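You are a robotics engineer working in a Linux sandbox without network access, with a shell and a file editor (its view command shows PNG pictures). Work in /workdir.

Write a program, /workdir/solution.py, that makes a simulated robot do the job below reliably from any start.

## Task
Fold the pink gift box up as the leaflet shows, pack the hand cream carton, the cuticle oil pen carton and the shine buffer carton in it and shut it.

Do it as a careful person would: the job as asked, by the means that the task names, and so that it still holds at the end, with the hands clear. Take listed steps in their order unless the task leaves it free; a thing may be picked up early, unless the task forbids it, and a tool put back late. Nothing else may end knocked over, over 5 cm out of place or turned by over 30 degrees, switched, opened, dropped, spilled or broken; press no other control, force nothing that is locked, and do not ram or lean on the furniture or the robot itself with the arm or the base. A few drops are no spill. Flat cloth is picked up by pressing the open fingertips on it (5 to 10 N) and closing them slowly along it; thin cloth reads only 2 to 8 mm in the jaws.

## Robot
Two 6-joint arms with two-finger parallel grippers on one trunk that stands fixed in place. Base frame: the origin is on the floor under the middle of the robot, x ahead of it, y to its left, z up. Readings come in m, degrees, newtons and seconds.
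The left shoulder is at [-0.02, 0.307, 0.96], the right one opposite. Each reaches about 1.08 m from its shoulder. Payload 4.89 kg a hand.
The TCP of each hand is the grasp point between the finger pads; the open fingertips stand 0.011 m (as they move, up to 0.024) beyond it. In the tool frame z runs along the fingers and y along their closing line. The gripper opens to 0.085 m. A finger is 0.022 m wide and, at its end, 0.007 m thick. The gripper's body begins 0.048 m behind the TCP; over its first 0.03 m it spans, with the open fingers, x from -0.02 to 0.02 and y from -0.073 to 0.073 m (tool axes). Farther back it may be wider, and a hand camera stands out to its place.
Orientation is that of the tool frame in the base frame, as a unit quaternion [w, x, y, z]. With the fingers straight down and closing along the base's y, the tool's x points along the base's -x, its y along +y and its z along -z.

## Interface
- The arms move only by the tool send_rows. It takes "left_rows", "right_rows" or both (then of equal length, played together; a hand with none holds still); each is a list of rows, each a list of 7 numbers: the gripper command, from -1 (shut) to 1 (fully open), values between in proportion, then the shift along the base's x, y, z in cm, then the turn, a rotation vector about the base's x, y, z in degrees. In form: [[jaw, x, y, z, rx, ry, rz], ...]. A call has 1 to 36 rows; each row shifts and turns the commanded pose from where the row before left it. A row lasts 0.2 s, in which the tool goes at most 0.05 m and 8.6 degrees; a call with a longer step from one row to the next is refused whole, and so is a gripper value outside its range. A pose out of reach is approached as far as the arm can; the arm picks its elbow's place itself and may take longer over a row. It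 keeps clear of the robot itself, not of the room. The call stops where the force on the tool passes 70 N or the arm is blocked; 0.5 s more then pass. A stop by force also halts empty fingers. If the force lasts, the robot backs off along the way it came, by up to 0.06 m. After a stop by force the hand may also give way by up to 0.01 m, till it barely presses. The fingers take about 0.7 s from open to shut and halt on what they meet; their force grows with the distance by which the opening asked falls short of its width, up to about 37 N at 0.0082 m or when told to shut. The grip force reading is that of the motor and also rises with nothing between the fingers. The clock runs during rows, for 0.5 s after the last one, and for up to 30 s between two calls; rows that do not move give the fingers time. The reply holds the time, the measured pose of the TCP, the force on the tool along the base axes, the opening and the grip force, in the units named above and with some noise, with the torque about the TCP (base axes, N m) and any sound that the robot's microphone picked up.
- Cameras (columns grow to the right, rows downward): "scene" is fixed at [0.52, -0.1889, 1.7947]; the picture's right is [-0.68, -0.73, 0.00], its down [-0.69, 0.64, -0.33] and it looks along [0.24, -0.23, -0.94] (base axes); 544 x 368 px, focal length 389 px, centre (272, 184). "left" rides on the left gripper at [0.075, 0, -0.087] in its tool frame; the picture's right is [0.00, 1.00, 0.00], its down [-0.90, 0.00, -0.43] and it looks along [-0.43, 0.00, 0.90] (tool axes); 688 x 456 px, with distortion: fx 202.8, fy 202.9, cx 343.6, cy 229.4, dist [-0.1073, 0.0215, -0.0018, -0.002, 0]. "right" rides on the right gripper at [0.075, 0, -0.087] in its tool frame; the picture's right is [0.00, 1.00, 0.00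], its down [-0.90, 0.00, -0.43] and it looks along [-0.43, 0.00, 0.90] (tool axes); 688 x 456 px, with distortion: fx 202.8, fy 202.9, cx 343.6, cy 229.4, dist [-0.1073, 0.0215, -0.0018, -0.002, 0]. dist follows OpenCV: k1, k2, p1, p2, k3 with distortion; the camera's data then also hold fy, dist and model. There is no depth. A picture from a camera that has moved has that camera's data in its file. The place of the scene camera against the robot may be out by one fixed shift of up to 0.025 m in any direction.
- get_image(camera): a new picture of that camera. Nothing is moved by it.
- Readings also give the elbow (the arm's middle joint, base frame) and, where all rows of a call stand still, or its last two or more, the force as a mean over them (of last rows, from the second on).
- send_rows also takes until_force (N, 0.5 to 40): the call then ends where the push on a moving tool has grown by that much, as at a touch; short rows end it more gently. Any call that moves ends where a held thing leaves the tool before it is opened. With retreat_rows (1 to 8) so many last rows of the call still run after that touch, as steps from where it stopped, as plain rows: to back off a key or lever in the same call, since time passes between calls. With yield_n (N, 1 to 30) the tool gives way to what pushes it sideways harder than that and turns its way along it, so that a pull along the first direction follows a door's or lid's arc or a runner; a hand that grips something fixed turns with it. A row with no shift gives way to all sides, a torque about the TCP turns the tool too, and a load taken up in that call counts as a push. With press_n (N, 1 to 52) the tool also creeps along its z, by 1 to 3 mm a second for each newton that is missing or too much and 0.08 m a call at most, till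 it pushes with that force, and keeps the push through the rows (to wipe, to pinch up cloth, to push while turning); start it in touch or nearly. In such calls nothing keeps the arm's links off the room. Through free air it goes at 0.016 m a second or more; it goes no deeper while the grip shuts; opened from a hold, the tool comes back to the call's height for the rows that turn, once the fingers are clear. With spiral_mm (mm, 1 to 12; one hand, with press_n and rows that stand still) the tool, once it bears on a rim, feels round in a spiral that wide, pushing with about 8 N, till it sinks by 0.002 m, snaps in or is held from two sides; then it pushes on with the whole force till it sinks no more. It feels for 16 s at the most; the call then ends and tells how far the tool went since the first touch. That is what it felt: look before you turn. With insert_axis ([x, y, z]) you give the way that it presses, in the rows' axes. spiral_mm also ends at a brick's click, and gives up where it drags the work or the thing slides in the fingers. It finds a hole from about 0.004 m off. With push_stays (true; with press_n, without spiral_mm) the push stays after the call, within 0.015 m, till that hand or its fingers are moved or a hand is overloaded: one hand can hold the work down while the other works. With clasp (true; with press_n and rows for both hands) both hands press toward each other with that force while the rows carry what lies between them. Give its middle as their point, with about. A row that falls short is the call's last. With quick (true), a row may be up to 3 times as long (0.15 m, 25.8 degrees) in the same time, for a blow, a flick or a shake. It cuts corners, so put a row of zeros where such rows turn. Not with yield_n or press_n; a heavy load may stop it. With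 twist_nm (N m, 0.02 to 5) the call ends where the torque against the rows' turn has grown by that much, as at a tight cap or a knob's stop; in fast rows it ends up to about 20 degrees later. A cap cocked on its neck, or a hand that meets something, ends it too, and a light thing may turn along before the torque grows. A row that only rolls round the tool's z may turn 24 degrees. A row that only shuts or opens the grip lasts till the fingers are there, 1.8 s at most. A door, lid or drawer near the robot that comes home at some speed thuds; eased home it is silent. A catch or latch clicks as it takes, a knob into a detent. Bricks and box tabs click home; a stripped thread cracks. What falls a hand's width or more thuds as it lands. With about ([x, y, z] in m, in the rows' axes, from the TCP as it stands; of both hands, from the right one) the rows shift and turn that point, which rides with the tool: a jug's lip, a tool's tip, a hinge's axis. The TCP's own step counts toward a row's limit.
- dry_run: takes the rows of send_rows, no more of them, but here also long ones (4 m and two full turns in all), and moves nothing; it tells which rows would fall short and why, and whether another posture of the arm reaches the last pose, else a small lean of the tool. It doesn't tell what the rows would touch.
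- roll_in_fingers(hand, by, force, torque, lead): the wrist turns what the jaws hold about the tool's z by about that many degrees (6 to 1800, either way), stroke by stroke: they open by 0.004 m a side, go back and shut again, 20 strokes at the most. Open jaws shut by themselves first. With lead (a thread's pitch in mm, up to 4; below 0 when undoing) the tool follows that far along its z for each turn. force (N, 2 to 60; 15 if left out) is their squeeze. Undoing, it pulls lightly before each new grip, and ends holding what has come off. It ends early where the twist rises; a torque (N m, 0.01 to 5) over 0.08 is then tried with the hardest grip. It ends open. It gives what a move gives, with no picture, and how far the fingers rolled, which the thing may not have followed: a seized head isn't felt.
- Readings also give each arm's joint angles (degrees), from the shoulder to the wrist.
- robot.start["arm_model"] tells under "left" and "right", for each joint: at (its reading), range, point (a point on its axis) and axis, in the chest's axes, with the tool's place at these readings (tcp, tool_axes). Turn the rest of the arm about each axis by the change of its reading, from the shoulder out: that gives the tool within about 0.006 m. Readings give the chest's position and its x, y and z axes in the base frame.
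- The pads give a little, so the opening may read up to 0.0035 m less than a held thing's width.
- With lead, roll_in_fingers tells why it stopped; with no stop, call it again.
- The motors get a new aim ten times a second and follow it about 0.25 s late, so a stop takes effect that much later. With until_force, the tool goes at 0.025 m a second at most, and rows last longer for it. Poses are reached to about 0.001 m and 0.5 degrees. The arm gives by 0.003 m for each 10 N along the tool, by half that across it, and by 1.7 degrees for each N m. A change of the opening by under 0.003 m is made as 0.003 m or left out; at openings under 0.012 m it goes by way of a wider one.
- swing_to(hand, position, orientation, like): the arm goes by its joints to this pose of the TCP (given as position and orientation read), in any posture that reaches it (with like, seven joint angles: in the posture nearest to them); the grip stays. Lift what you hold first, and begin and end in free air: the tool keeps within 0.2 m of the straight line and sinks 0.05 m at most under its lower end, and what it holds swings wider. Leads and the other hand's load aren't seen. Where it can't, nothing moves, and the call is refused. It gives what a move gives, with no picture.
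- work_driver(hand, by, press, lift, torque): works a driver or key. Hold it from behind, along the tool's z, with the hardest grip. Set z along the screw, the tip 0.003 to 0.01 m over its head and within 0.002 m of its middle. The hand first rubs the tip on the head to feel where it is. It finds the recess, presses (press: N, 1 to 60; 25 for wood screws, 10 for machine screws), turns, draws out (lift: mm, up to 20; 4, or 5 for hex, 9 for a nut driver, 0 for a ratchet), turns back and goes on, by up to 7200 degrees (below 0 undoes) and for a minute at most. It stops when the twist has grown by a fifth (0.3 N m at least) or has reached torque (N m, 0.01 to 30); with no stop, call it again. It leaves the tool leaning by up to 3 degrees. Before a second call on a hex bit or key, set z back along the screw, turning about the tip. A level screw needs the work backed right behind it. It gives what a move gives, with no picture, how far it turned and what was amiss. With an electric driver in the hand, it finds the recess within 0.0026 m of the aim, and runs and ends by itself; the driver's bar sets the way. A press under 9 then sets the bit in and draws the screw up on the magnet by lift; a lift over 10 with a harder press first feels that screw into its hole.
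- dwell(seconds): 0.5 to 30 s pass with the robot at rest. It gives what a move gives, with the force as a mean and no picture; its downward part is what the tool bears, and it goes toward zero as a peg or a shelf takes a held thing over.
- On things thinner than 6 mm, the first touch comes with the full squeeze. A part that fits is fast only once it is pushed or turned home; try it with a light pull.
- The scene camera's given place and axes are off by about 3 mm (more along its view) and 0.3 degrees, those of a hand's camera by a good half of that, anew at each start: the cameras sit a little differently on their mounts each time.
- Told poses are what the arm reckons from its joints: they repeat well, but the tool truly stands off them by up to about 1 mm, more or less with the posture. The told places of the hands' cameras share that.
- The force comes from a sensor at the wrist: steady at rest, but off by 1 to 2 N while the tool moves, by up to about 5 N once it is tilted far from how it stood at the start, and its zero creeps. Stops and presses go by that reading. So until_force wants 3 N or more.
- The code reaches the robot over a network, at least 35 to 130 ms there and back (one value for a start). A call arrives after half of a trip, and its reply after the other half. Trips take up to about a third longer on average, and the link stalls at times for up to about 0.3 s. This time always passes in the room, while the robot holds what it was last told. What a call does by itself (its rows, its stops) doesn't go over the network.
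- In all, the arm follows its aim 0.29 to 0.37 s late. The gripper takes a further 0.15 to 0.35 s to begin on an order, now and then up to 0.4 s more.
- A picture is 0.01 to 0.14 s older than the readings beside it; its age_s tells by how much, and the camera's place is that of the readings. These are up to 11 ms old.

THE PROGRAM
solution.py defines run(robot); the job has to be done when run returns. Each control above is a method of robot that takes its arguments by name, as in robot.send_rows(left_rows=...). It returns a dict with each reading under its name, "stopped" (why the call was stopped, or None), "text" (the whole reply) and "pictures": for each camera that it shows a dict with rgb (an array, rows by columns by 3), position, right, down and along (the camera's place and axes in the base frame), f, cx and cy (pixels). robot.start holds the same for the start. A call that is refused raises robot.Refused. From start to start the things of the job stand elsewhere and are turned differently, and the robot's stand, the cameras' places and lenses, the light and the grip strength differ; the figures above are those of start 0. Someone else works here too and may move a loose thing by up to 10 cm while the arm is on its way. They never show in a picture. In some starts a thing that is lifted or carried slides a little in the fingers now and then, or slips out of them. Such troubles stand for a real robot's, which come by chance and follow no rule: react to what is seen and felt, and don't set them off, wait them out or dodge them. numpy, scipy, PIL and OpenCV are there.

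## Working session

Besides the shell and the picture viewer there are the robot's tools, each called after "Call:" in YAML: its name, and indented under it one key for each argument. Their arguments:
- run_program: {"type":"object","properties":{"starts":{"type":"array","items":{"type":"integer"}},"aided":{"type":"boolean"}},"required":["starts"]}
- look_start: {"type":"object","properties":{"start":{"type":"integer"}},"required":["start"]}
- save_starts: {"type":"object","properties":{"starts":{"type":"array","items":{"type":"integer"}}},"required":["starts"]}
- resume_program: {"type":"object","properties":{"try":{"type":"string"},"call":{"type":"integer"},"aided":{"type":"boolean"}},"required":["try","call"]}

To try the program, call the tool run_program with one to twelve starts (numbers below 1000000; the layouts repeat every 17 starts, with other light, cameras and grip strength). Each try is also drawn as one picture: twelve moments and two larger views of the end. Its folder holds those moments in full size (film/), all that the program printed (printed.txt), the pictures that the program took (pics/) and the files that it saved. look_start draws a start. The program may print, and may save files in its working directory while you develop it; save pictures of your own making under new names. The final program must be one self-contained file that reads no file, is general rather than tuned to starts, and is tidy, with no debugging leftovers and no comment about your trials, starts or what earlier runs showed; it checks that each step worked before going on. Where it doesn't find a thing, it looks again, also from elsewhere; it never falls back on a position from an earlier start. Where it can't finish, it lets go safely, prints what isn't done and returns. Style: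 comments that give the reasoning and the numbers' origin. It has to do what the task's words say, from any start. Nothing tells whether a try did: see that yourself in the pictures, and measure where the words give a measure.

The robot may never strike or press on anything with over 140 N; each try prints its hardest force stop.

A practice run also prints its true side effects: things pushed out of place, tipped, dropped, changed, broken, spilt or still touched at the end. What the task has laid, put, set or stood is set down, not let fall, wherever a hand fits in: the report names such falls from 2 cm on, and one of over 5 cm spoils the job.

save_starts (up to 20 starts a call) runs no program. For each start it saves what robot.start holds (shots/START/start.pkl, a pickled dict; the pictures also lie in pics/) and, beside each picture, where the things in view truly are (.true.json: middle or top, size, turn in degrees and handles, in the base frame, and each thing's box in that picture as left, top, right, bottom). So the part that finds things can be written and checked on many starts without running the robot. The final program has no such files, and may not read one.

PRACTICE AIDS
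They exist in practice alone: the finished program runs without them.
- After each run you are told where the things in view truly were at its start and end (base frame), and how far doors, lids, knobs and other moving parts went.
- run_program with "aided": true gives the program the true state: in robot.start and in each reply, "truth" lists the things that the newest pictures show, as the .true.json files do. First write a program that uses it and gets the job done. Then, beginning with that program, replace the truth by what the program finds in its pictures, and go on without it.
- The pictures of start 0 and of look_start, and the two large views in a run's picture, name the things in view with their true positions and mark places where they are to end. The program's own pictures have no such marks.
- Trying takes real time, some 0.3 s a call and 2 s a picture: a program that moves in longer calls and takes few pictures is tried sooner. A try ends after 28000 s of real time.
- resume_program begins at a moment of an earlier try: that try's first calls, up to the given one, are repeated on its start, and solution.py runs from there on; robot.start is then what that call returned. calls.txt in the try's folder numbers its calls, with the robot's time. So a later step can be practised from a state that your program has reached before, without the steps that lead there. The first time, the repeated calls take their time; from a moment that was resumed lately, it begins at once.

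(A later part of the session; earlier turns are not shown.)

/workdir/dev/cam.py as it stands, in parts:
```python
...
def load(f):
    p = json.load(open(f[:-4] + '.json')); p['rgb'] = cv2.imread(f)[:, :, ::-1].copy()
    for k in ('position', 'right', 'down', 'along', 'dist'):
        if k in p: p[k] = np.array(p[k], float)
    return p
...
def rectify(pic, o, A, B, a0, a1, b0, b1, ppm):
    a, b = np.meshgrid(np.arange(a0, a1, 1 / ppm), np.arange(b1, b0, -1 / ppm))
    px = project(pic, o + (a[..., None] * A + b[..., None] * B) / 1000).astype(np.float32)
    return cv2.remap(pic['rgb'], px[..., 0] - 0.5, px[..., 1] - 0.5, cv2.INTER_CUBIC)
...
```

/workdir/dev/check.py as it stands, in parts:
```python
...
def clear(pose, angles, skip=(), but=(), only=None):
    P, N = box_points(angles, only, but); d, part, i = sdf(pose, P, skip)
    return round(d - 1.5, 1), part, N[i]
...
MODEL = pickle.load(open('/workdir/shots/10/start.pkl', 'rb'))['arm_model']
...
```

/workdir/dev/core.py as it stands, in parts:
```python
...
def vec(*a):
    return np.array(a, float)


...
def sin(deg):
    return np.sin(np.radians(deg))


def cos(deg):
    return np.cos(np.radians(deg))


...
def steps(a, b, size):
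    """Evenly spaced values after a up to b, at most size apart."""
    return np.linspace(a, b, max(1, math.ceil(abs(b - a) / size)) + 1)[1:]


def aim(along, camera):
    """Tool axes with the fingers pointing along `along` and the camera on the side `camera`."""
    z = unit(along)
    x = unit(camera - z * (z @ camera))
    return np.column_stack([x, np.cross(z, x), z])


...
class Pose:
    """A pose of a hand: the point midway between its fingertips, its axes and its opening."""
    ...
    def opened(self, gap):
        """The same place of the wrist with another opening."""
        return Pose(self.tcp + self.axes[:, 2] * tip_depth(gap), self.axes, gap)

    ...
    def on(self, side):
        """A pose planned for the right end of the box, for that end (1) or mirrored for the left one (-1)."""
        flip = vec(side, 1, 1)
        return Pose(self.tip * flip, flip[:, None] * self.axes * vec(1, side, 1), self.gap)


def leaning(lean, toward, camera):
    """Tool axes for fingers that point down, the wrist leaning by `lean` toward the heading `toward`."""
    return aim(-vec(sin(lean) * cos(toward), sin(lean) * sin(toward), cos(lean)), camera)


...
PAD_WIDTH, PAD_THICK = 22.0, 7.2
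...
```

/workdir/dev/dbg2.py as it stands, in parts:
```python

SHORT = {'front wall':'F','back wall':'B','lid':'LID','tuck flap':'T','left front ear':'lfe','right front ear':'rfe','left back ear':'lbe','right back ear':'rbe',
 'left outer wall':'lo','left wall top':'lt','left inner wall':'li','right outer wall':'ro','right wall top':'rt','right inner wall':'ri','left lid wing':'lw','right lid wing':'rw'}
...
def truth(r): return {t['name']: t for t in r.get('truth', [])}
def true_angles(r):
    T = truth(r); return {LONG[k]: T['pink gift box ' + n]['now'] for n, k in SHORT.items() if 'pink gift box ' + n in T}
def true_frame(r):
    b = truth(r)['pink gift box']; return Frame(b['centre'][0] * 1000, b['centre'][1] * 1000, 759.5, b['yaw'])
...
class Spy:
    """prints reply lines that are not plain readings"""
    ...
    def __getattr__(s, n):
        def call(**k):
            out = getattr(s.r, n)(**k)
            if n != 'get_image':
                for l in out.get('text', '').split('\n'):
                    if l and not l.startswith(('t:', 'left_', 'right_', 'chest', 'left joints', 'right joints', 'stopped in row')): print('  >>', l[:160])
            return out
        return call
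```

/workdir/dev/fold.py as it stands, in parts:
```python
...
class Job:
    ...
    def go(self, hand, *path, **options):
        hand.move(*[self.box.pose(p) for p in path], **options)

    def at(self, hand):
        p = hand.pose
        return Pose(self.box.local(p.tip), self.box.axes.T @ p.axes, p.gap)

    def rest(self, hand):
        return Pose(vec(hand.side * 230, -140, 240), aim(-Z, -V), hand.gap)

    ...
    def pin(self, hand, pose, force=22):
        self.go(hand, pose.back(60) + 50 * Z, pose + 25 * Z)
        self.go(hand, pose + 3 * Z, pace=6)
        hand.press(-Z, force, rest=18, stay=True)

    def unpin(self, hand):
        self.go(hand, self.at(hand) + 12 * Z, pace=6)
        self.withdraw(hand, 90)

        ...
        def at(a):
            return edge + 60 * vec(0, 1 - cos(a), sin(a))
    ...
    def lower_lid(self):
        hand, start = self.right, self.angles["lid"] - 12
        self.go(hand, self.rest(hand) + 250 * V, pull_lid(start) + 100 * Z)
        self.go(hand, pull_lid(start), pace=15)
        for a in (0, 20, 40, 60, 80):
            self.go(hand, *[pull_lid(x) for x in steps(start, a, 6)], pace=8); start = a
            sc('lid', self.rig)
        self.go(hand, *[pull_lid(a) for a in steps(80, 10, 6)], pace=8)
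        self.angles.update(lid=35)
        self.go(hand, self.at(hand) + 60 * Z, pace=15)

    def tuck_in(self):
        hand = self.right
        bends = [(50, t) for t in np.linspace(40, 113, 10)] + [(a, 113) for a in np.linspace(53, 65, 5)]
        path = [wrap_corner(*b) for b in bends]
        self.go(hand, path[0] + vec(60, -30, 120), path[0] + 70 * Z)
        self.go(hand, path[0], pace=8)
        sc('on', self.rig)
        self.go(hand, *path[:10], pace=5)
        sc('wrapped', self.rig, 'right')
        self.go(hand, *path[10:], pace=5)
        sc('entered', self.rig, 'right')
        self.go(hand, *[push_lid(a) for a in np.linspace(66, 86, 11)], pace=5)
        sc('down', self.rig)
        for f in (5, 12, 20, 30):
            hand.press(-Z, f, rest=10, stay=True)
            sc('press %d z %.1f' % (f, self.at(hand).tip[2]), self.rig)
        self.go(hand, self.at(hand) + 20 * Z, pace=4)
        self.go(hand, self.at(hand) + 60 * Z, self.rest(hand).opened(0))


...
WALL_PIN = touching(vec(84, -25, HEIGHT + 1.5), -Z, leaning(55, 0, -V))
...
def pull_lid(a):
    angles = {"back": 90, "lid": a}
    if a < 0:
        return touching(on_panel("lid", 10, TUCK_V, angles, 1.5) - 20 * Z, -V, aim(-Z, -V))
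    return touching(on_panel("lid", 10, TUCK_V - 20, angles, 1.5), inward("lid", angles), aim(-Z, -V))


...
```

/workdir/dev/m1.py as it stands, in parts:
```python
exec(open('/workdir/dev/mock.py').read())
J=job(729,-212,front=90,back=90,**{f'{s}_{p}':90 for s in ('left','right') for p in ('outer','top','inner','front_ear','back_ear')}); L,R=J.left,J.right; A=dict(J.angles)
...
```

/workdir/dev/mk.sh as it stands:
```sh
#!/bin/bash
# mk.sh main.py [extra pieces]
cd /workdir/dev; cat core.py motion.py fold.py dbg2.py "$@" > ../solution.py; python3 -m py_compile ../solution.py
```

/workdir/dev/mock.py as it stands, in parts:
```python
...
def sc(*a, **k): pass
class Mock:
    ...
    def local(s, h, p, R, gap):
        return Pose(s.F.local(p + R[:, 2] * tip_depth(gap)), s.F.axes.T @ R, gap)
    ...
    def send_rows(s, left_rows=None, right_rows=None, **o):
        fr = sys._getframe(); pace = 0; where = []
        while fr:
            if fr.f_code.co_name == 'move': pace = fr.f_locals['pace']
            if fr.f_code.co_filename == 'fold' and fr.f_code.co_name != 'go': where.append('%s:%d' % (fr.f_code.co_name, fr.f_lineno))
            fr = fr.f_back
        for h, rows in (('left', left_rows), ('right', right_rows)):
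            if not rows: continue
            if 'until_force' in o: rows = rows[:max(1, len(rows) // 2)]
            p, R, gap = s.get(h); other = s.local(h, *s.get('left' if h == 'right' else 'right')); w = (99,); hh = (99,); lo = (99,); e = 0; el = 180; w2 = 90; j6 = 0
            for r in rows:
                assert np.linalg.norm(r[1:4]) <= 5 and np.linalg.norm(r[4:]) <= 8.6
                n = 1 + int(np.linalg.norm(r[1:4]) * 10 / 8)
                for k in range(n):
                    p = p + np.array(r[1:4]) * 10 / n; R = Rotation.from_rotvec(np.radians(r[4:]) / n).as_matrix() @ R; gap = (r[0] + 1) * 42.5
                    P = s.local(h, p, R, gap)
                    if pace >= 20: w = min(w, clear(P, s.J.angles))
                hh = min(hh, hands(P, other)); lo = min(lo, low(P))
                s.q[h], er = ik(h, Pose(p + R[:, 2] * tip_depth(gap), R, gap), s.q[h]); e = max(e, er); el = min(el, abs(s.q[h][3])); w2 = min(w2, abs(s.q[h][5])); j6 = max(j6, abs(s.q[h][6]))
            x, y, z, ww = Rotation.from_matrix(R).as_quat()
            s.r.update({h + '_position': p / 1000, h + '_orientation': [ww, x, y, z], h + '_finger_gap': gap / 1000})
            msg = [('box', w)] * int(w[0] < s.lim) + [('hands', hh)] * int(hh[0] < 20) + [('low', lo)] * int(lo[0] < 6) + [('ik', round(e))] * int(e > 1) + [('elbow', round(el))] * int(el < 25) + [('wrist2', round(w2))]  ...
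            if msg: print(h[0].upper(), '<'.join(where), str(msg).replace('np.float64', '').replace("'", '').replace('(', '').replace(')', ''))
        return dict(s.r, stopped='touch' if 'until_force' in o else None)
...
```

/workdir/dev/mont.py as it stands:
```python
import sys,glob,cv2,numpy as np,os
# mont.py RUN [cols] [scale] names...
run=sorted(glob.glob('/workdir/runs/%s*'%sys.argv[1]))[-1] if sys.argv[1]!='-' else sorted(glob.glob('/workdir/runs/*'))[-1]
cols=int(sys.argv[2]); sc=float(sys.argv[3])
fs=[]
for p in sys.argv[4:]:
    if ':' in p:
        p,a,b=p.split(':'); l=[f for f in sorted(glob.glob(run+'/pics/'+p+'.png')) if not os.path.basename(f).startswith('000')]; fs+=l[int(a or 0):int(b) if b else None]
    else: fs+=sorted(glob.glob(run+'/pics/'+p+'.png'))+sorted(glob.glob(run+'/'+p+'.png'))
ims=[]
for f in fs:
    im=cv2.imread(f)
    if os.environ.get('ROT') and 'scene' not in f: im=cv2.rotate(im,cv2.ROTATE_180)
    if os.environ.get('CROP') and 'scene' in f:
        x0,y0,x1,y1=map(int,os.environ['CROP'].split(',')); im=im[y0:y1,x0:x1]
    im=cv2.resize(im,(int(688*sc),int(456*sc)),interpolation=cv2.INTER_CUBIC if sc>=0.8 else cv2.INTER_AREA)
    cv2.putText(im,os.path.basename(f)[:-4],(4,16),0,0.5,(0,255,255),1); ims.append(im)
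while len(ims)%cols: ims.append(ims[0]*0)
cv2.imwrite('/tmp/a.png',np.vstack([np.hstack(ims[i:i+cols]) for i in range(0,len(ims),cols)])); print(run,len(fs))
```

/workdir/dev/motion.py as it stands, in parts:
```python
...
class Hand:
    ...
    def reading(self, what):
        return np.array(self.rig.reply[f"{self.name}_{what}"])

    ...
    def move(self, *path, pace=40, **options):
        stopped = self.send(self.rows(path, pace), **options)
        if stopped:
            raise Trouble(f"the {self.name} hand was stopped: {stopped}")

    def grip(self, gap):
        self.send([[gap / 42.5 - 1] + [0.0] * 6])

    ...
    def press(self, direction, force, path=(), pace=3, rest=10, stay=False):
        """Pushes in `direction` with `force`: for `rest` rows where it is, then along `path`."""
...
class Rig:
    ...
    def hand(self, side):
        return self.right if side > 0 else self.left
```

View /tmp/a.png

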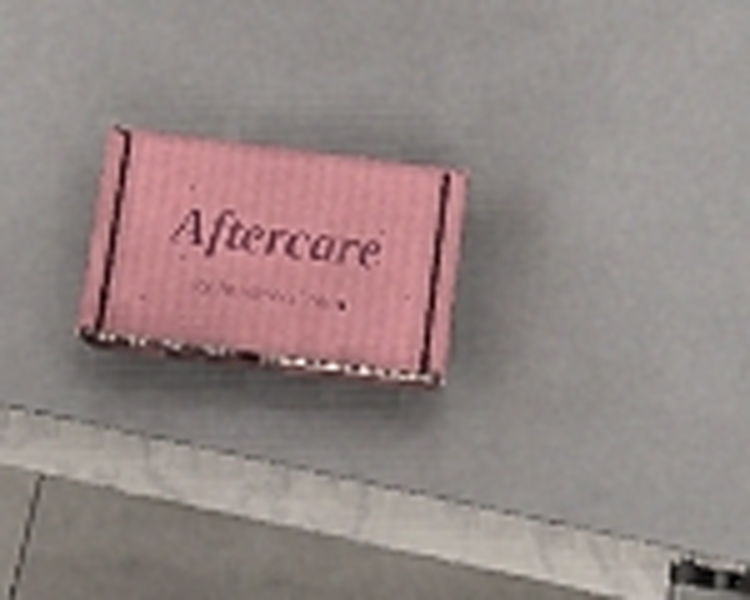

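```bash
cd /workdir; python3 - <<'E'
import json,glob,pickle,numpy as np
for s in range(17):
    T={}
    for f in glob.glob(f'shots/{s}/pics/*.true.json'):
        d=json.load(open(f)); d=d if isinstance(d,list) else d.get('things',d)
        for t in d: T[t['name']]=t
    o=[]
    for n in ('pink gift box','hand cream carton','cuticle oil pen carton','shine buffer carton'):
        t=T.get(n)
        if t: o.append('%d,%d,%d/%d t%s %s'%(*[round(1000*x) for x in t['centre']],t['yaw'],t.get('tilt'),'x'.join(str(round(1000*x)) for x in t['size']) if n[0]!='p' else ''))
        else: o.append('--')
    print(s,' | '.join(o), [n for n in T if 'pink' not in n and 'carton' not in n])
print(T['hand cream carton'])
E
python3 - <<'E'
import sys; sys.path.insert(0,'/workdir/dev')
from cam import *
ims=[]
for s in range(17):
    p=load(f'/workdir/shots/{s}/pics/000_scene.png')
    im=rectify(p,np.array([0,0,0.758]),np.array([0,-1,0.]),np.array([1,0,0.]),-500,1100,500,1350,0.26)[:,:,::-1].copy()
    cv2.putText(im,str(s),(4,16),0,0.6,(0,255,255),2)
    for y in (0,): cv2.line(im,(int((500-y)*.26),0),(int((500-y)*.26),8),(0,0,255),1)
    ims.append(im)
ims.append(ims[0]*0)
cv2.imwrite('/tmp/a.png',np.vstack([np.hstack(ims[i:i+3]) for i in range(0,18,3)]))
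E
```

```text
0 798,-364,759/-71 t0  | 699,-9,767/-174 t0 105x30x18 | 779,-680,766/-142 t0 120x22x17 | 799,-800,763/-168 t13 92x28x17 []
1 765,-328,759/-106 t0  | 758,14,767/-135 t0 105x30x18 | 694,-696,766/177 t0 120x22x17 | 894,-610,766/106 t0 92x28x17 []
2 765,-300,759/-90 t0  | 697,-27,767/90 t0 105x30x18 | 905,-545,766/-176 t0 120x22x17 | 868,-681,766/173 t0 92x28x17 []
3 762,-229,759/-106 t0  | 828,108,767/171 t0 105x30x18 | 751,-678,765/-97 t6 120x22x17 | 690,-533,766/168 t0 92x28x17 ['gift board']
4 786,-369,759/-118 t0  | 661,-69,767/73 t0 105x30x18 | 679,-710,766/-116 t0 120x22x17 | 794,-724,766/-140 t0 92x28x17 []
5 774,-352,759/-105 t0  | 687,87,767/-51 t0 105x30x18 | 732,-645,766/151 t0 120x22x17 | 874,-678,766/-35 t0 92x28x17 []
6 819,-269,759/-49 t0  | 680,28,767/-126 t0 105x30x18 | 803,-618,766/71 t0 120x22x17 | 680,-686,766/-43 t0 92x28x17 []
7 794,-209,759/-133 t0  | 684,59,767/123 t0 105x30x18 | 710,-630,766/178 t0 120x22x17 | 853,-659,766/98 t0 92x28x17 []
8 811,-283,759/-128 t0  | 857,20,767/-158 t0 105x30x18 | 919,-598,766/143 t0 120x22x17 | 767,-677,764/1 t23 92x28x17 []
9 766,-310,759/-91 t0  | 727,-40,767/-146 t0 105x30x18 | 750,-577,766/-26 t0 120x22x17 | 866,-678,766/147 t0 92x28x17 []
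10 734,-215,759/-91 t0  | 786,140,767/76 t0 105x30x18 | 742,-612,766/35 t0 120x22x17 | 876,-611,766/-82 t0 92x28x17 []
11 815,-225,759/-91 t0  | 754,127,767/-80 t0 105x30x18 | 717,-549,766/-33 t0 120x22x17 | 924,-575,766/6 t0 92x28x17 []
12 759,-323,759/-112 t0  | 740,34,767/150 t0 105x30x18 | 806,-596,766/-176 t0 120x22x17 | 898,-682,766/-49 t0 92x28x17 []
13 809,-314,759/-89 t0  | 836,38,767/-27 t0 105x30x18 | 855,-587,766/173 t0 120x22x17 | 975,-559,766/-138 t0 92x28x17 []
14 824,-277,759/-75 t0  | 823,87,767/172 t0 105x30x18 | 917,-594,766/3 t0 120x22x17 | 769,-566,766/156 t0 92x28x17 []
15 763,-264,759/-91 t0  | 846,59,767/28 t0 105x30x18 | 890,-652,766/-177 t0 120x22x17 | 912,-568,766/97 t0 92x28x17 []
16 825,-271,759/21 t0  | 711,99,766/143 t9 105x30x18 | 849,-711,761/-4 t90 120x22x17 | 719,-571,766/120 t0 92x28x17 []
{'name': 'hand cream carton', 'centre': [0.711, 0.099, 0.766], 'size': [0.105, 0.03, 0.018], 'yaw': 143.0, 'tilt': 9, 'foot_top_z': [0.75, 0.781], 'box': [372, 229, 418, 277]}
```

View /tmp/a.png

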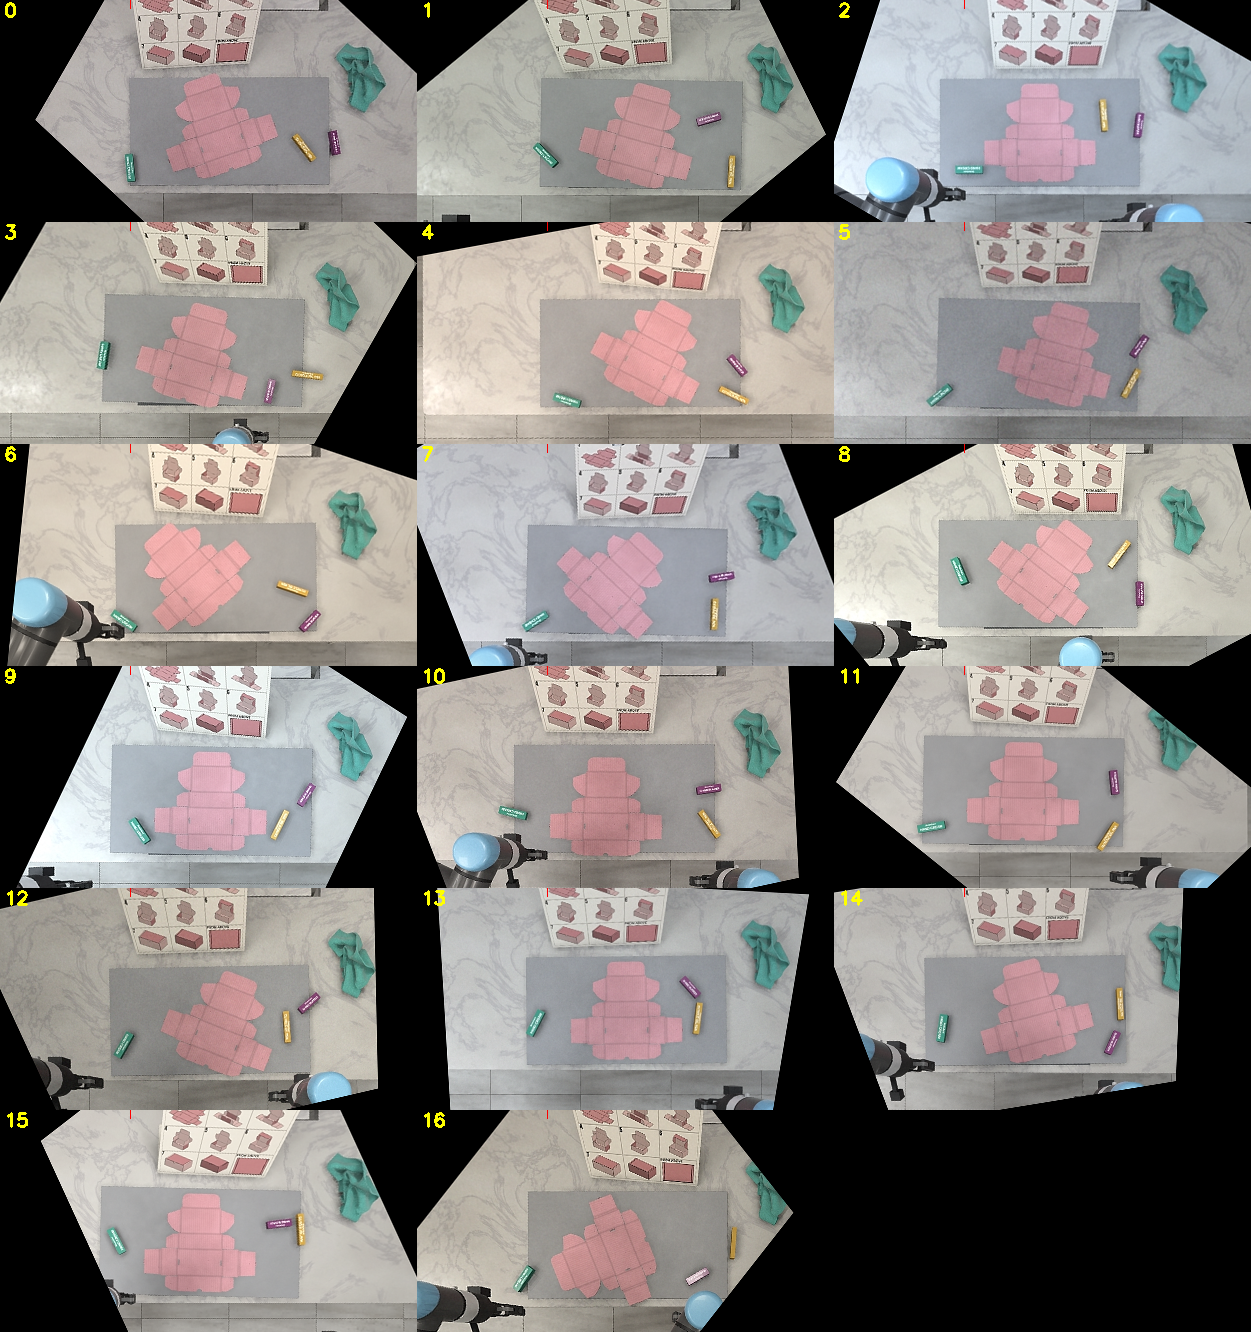

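```bash
cd /workdir/dev
cat > pack.py <<'E'


class Carton:
    def __init__(self, name, centre, yaw, width, height):
        self.name, self.centre, self.yaw, self.width, self.height = name, centre, yaw, width, height


def lower_carton(width, height, v, lean, tips):
    return Pose(vec(0, v, tips), leaning(lean, 90, U), width - 2.5)


def shove(v):
    return Pose(vec(0, v - PAD_WIDTH / 2, 7), leaning(np.interp(v, [-19, 20], [8, -5]), 90, -V), 40)


class Packer(Job):
    def pick(self, hand, c, squeeze=2.5):
        along = vec(cos(c.yaw), sin(c.yaw), 0)
        axes = aim(-Z, along if along[0] < 0 else -along)
        grasp = Pose(vec(*c.centre[:2], c.centre[2] + c.height / 2 - 8), axes, c.width - squeeze).opened(c.width + 16)
        hand.move(grasp + 160 * Z); self.rig.robot.get_image(camera=hand.name)
        hand.move(grasp + 60 * Z); self.rig.robot.get_image(camera=hand.name)
        hand.move(grasp, pace=12)
        hand.grip(c.width - squeeze)
        print('grip', hand.reading('finger_gap') * 1000, hand.reading('grasp_force'))
        hand.move(hand.pose + 20 * Z, pace=6)
        hand.move(hand.pose + 80 * Z, pace=20); self.rig.robot.get_image(camera=hand.name)
        print('lifted', hand.reading('finger_gap') * 1000, hand.reading('grasp_force'), hand.reading('force'))

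    def put(self, hand, c, v, lean, tips):
        side = 1 if self.at(hand).axes[0, 0] > 0 else -1
        end = lower_carton(c.width, c.height, v, lean, tips).on(side); end.gap = hand.gap
        self.go(hand, Pose(vec(hand.side * 170, -110, 105), end.axes, end.gap), Pose(vec(0, -25, 100), end.axes, end.gap), pace=25)
        self.go(hand, Pose(vec(0, min(v, -8), 72), end.axes, end.gap), pace=12)
        self.go(hand, end + 20 * Z, end, pace=5, until_force=5)
        sc('down', self.rig, hand.name)
        hand.grip(c.width + 4)
        self.go(hand, self.at(hand) + 20 * Z, pace=6)
        self.go(hand, Pose(vec(0, min(v, -8), 72), end.axes, hand.gap), Pose(vec(0, -40, 110), end.axes, hand.gap), pace=15)

    def shove(self, hand, start, end):
        self.go(hand, shove(start) + vec(0, -10, 100), shove(start) + 60 * Z, pace=25)
        self.go(hand, shove(start), pace=10)
        self.go(hand, *[shove(v) for v in steps(start, end, 5)], pace=5)
        self.go(hand, shove(end - 8), shove(-10) + 60 * Z, shove(-20) + 100 * Z, pace=15)
E
cat > /tmp/p.py <<'E'
exec(open('/workdir/dev/mock.py').read()); exec(open('/workdir/dev/pack.py').read())
A={'front':90,'back':90,**{f'{s} {p}':90 for s in ('left','right') for p in ('outer','top','inner','front ear','back ear','wing')},'lid':-27,'tuck':57}
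f=lambda x:str(x).replace('np.float64','')
for w,v,l,t in ((30,0,0,11.5),(30,0,0,14),(28,2,0,20),(22,-27,12,24),(30,-23,12,24),(22,-3,0,11)):
    p=lower_carton(w,18,v,l,t); print(w,v,f([clear(q,A,but=('floor',)) for q in (p.opened(w+4),p.opened(w+4)+20*Z,Pose(vec(0,min(v,-8),72),p.axes,w+4),Pose(vec(0,-25,100),p.axes,w))]))
print(f([clear(shove(v),A,but=('floor',)) for v in (-19,-10,0,10,20)]), f(clear(shove(-19)+60*Z,A)))
print(MODEL['left']['range'])
E
python3 /tmp/p.py; grep -n "get_image\|dwell" ../runs/033_start10/calls.txt | sed -n '/^19[6-9]\|^2[0-5]/p' | tr '\n' ';' | cut -c1-900
```

```text
30 0 [((0.3), 'coup-1', 'back'), ((7.8), 'cam', 'right wing'), ((16.7), 'drv-1', 'tuck'), ((23.3), 'coup-1', 'tuck')]
30 0 [((1.3), 'coup-1', 'back'), ((9.0), 'cam', 'right wing'), ((16.7), 'drv-1', 'tuck'), ((23.3), 'coup-1', 'tuck')]
28 2 [((1.4), 'cam', 'right wing'), ((10.0), 'cam', 'right wing'), ((17.2), 'drv-1', 'tuck'), ((23.7), 'coup-1', 'tuck')]
22 -27 [((-0.0), 'foll1', 'front'), ((-0.1), 'foll1', 'front'), ((15.4), 'pad1', 'front'), ((12.4), 'drv-1', 'tuck')]
30 -23 [((0.1), 'foll1', 'front'), ((0.3), 'foll1', 'front'), ((16.2), 'pad1', 'front'), ((9.8), 'drv-1', 'tuck')]
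22 -3 [((1.2), 'coup1', 'front'), ((10.5), 'cam', 'right wing'), ((18.9), 'drv-1', 'tuck'), ((25.1), 'coup-1', 'tuck')]
[((6.6), 'link1', 'front'), ((13.3), 'link1', 'front'), ((20.7), 'coup1', 'left wing'), ((16.5), 'coup1', 'left wing'), ((12.5), 'coup1', 'left wing')] ((12.1), 'pad1', 'front')
[[-170.0, 170.0], [-95.0, 112.0], [0.0, 0.0], [2.0, 164.0], [-66.0, 273.0], [-170.0, 170.0], [-175.0, 175.0]]
21:21 49.4 s get_image;196:196 417.7 s get_image;202:202 432.6 s get_image;204:204 434.4 s get_image;206:206 436.2 s get_image;208:208 438.4 s get_image;215:215 453.1 s get_image;221:221 469.0 s get_image;223:223 471.0 s get_image;225:225 473.0 s get_image;227:227 474.6 s get_image;228:228 485.1 s dwell;232:232 493.9 s get_image;237:237 505.4 s get_image;242:242 516.4 s get_image;246:246 527.3 s get_image;248:248 528.9 s get_image;250:250 530.4 s get_image;252:252 532.2 s get_image;254:254 534.0 s get_image;258:258 543.4 s get_image;
```

```bash
cd /workdir/dev; cat > x9.py <<'E'

def run(robot):
    robot = Spy(robot); J = Packer(robot); g = J.rig; L, R = J.left, J.right
    R.gap = 0; L.gap = 0; seen = {}
    def look(tag):
        r = sc(tag, g, full=True); J.box = true_frame(r); J.angles.update(true_angles(r)); seen.update(truth(r))
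        print('   ', [(n[:6], J.box.local(np.array(t['centre']) * 1000).round(), t['yaw'], t['tilt']) for n, t in truth(r).items() if 'carton' in n])
    g.reply = robot.dwell(seconds=0.5)
    look('open'); J.unpin(L); look('free')
    plan = (('hand cream carton', L, -1, 0, 18, 19, 30), ('shine buffer carton', R, -3, 0, 20, -10, 2.5), ('cuticle oil pen carton', R, -25, 15, 24, None, 2.5))
    for n, hand, v, lean, tips, to, sq in plan:
        t = seen[n]; c = Carton(n, np.array(t['centre']) * 1000, t['yaw'], t['size'][1] * 1000, t['size'][2] * 1000)
        J.pick(hand, c, sq if sq < 10 else 6); J.put(hand, c, v, lean, tips)
        if to is not None: J.shove(hand, v - c.width / 2 - 4, to)
        robot.get_image(camera=hand.name)
        J.go(hand, J.rest(hand).opened(0)); look(n)
    robot.get_image(camera='left'); robot.get_image(camera='right')
    J.pin(L, WALL_PIN.on(-1)); J.angles.update(lid=-27, tuck=56)
    J.lower_lid(); J.go(R, J.rest(R)); look('lowered')
    J.tuck_in(); J.unpin(L); look('end'); robot.get_image(camera='left'); robot.get_image(camera='right')
E
python3 - <<'E'
s=open('fold.py').read()
s=s.replace("""        for f in (5, 12, 20, 30):
            hand.press(-Z, f, rest=10, stay=True)
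            sc('press %d z %.1f' % (f, self.at(hand).tip[2]), self.rig)""","""        for f in (6, 12):
            hand.press(-Z, f, rest=10, stay=True)
            sc('press %d z %.1f %s' % (f, self.at(hand).tip[2], self.rig.reply.get('heard')), self.rig)""")
s=s.replace("""        for a in (0, 20, 40, 60, 80):
            self.go(hand, *[pull_lid(x) for x in steps(start, a, 6)], pace=8); start = a
            sc('lid', self.rig)
""","""        self.go(hand, *[pull_lid(a) for a in steps(start, 80, 6)], pace=8)
""")
open('fold.py','w').write(s)
s=open('dbg2.py').read()
s=s.replace("            return out\n        return call","                if out.get('heard'): print('  >> heard', out['heard'])\n            return out\n        return call")
open('dbg2.py','w').write(s)
E
./mk.sh pack.py x9.py
```

```text
(no output)
```

Call:
resume_program:
  try: "033_start10"
  call: 242
  aided: true

```text
start 10: the program crashed; ended at 581 s after 41 calls; force stops 0; side effects: gift buffer is still touched; picture: runs/034_start10/film.png
truly, at the start (base frame, m): pink gift box middle [0.734, -0.215, 0.759], turned -91.0 degrees; hand cream carton middle [0.786, 0.14, 0.767], turned 76.0 degrees; pink gift box inside top [0.738, -0.215, 0.761], turned -91.0 degrees; cuticle oil pen carton middle [0.742, -0.612, 0.766], turned 35.0 degrees; shine buffer carton middle [0.876, -0.611, 0.766], turned -82.0 degrees; pink gift box left front ear middle [0.655, -0.107, 0.759], turned to -0.0 degrees (shut 90.0, open 0.0); pink gift box left inner wall middle [0.737, -0.029, 0.759], turned to -0.0 degrees (shut 90.0, open 0.0); pink gift box left wall top middle [0.737, -0.062, 0.759], turned to -0.0 degrees (shut 90.0, open 0.0); pink gift box left outer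 wall middle [0.736, -0.096, 0.759], turned to 0.0 degrees (shut 90.0, open 0.0); pink gift box front wall middle [0.653, -0.214, 0.759], turned to 0.0 degrees (shut 90.0, open 0.0); pink gift box left back ear middle [0.816, -0.109, 0.759], turned to 0.0 degrees (shut 90.0, open 0.0); pink gift box right inner wall middle [0.732, -0.401, 0.759], turned to -0.0 degrees (shut 90.0, open 0.0); pink gift box right front ear middle [0.652, -0.322, 0.759], turned to -0.0 degrees (shut 90.0, open 0.0); pink gift box right wall top middle [0.732, -0.368, 0.759], turned to -0.0 degrees (shut 90.0, open 0.0); pink gift box right outer wall middle [0.733, -0.334, 0.759], turned to 0.0 degrees (shut 90.0, open 0.0); pink gift box back wall middle [0.817, -0.216, 0.759], turned to -0.0 degrees (shut 90.0, open 0.0)
truly, at the end (base frame, m): pink gift box middle [0.732, -0.212, 0.759], turned -85.0 degrees; hand cream carton middle [0.754, -0.211, 0.77], turned 95.0 degrees; pink gift box inside top [0.736, -0.211, 0.761], turned -85.0 degrees; cuticle oil pen carton middle [0.742, -0.612, 0.766], turned 35.0 degrees; shine buffer carton middle [0.729, -0.213, 0.787], turned -85.0 degrees; pink gift box front wall middle [0.681, -0.216, 0.79], turned to 90.8 degrees (shut 90.0, open 0.0); pink gift box back wall middle [0.783, -0.207, 0.79], turned to 90.6 degrees (shut 90.0, open 0.0); pink gift box right inner wall middle [0.738, -0.293, 0.79], turned to 86.2 degrees (shut 90.0, open 0.0); pink gift box left inner wall middle [0.725, -0.13, 0.79], turned to 85.3 degrees (shut 90.0, open 0.0); pink gift box right wall top middle [0.739, -0.296, 0.82], turned to 93.2 degrees (shut 90.0, open 0.0); pink gift box left wall top middle [0.724, -0.127, 0.82], turned to 94.0 degrees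 (shut 90.0, open 0.0); pink gift box right outer wall middle [0.739, -0.3, 0.79], turned to 89.6 degrees (shut 90.0, open 0.0); pink gift box left outer wall middle [0.724, -0.123, 0.79], turned to 89.6 degrees (shut 90.0, open 0.0); pink gift box lid middle [0.804, -0.205, 0.865], turned to -26.4 degrees (shut 90.0, open 0.0); pink gift box right lid wing middle [0.791, -0.279, 0.875], turned to 103.1 degrees (shut 90.0, open 0.0); pink gift box left lid wing middle [0.778, -0.131, 0.875], turned to 91.6 degrees (shut 90.0, open 0.0)
truly, parts that move: pink gift box left front ear turns from 90 (shut) to 0 (open) degrees: -0 at the start, -0 to -0 on the way, -0 at the end; pink gift box left inner wall turns from 90 (shut) to 0 (open) degrees: -0 at the start, -0 to 85.3 on the way, 85.3 at the end; pink gift box left wall top turns from 90 (shut) to 0 (open) degrees: -0 at the start, -0 to 94.1 on the way, 94 at the end; pink gift box left outer wall turns from 90 (shut) to 0 (open) degrees: 0 at the start, 0 to 90.4 on the way, 89.6 at the end; pink gift box front wall turns from 90 (shut) to 0 (open) degrees: 0 at the start, 0 to 91 on the way, 90.8 at the end; pink gift box left back ear turns from 90 (shut) to 0 (open) degrees: 0 at the start, 0 to 0 on the way, 0 at the end; pink gift box right inner wall turns from 90 (shut) to 0 (open) degrees: -0 at the start, -0 to 86.2 on the way, 86.2 at the end; pink gift box right front ear turns from 90 (shut) to 0 (open) degrees: -0 at the start, -0 to -0 on the way, -0 at the end
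open L-2,-2,22 R0,0,-0 732,-211,760/-85 t0 F=90 B=91 LID=-27 T=56 lo=90 lt=94 li=85 rt=93 ri=86 lw=92 rw=103 
    [('hand c', array([-345.,   85.,    7.]), 76.0, 0), ('cuticl', array([400., -25.,   6.]), 35.0, 0), ('shine ', array([411., 109.,   6.]), -82.0, 0)]
free L-0,-1,0 R-0,0,-0 732,-211,759/-85 t0 F=90 LID=-27 T=56 lo=90 lt=94 li=85 ro=90 rt=93 ri=86 lw=92 rw=103 
    [('hand c', array([-345.,   85.,    7.]), 76.0, 0), ('cuticl', array([400., -25.,   6.]), 35.0, 0), ('shine ', array([411., 109.,   6.]), -82.0, 0)]
grip 28.1 20.6
lifted 28.1 20.4 [-0.4 -0.1 -0.4]
down L-0,-0,-0 R-0,0,-0  
  >> left hand out of reach, approached as far as the arm can: row 10 (row 10: joint 3 at its end (1 is at the shoulder); short by 0.002 m and 8.0 degrees)
  >> left hand out of reach, approached as far as the arm can: row 1 (row 1: joint 3 at its end (1 is at the shoulder); short by 0.005 m and 1.0 degrees)
  >> left hand out of reach, approached as far as the arm can: row 6 (row 6: joint 3 at its end (1 is at the shoulder); short by 0.006 m and 1.0 degrees)
hand cream carton L-0,-1,-0 R-0,0,-1 732,-212,759/-85 t0 F=91 LID=-26 T=56 lo=90 lt=94 li=85 ro=90 rt=93 ri=86 lw=92 rw=103 
    [('hand c', array([ 1., 22., 10.]), 95.0, 0), ('cuticl', array([399., -25.,   6.]), 35.0, 0), ('shine ', array([410., 109.,   6.]), -82.0, 0)]
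grip 27.5 9.7
lifted 27.5 9.9 [ 0.1 -0.2 -0.4]
Traceback (most recent call last):
  File "solution.py", line 685, in run
    J.pick(hand, c, sq if sq < 10 else 6); J.put(hand, c, v, lean, tips)
                                           ~~~~~^^^^^^^^^^^^^^^^^^^^^^^^
  File "solution.py", line 662, in put
    self.go(hand, end + 20 * Z, end, pace=5, until_force=5)
    ~~~~~~~^^^^^^^^^^^^^^^^^^^^^^^^^^^^^^^^^^^^^^^^^^^^^^^^
  File "solution.py", line 267, in go
    hand.move(*[self.box.pose(p) for p in path], **options)
    ~~~~~~~~~^^^^^^^^^^^^^^^^^^^^^^^^^^^^^^^^^^^^^^^^^^^^^^
  File "solution.py", line 228, in move
    raise Trouble(f"the {self.name} hand was stopped: {stopped}")
<run_path>.Trouble: the right hand was stopped: stopped in row 11 (right hand): the force on the tool changed by as much as was asked; the commanded pose now lies on the row's line, as far along as the tool got
```

```bash
cd /workdir; python3 dev/mont.py 034 3 0.62 '*left*:0:5' '*right*:0:4'; grep -n . runs/034_start10/calls.txt | sed -n '243,272p' | cut -d: -f2 | tr '\n' ';'
```

```text
/workdir/runs/034_start10 8
243 517.5 s dwell;244 517.5 s get_image;245 518.7 s send_rows;246 520.4 s send_rows;247 522.7 s send_rows;248 522.7 s get_image;249 525.3 s send_rows;250 525.4 s get_image;251 526.7 s send_rows;252 526.8 s get_image;253 528.5 s send_rows;254 530.0 s send_rows;255 531.5 s send_rows;256 533.1 s send_rows;257 533.1 s get_image;258 537.6 s send_rows;259 539.0 s send_rows;260 542.1 s send_rows;261 542.1 s get_image;262 543.5 s send_rows;263 545.1 s send_rows;264 547.2 s send_rows;265 550.6 s send_rows;266 553.6 s send_rows;267 554.5 s send_rows;268 556.5 s send_rows;269 556.6 s get_image;270 559.2 s send_rows;271 559.2 s get_image;272 562.4 s send_rows;
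```

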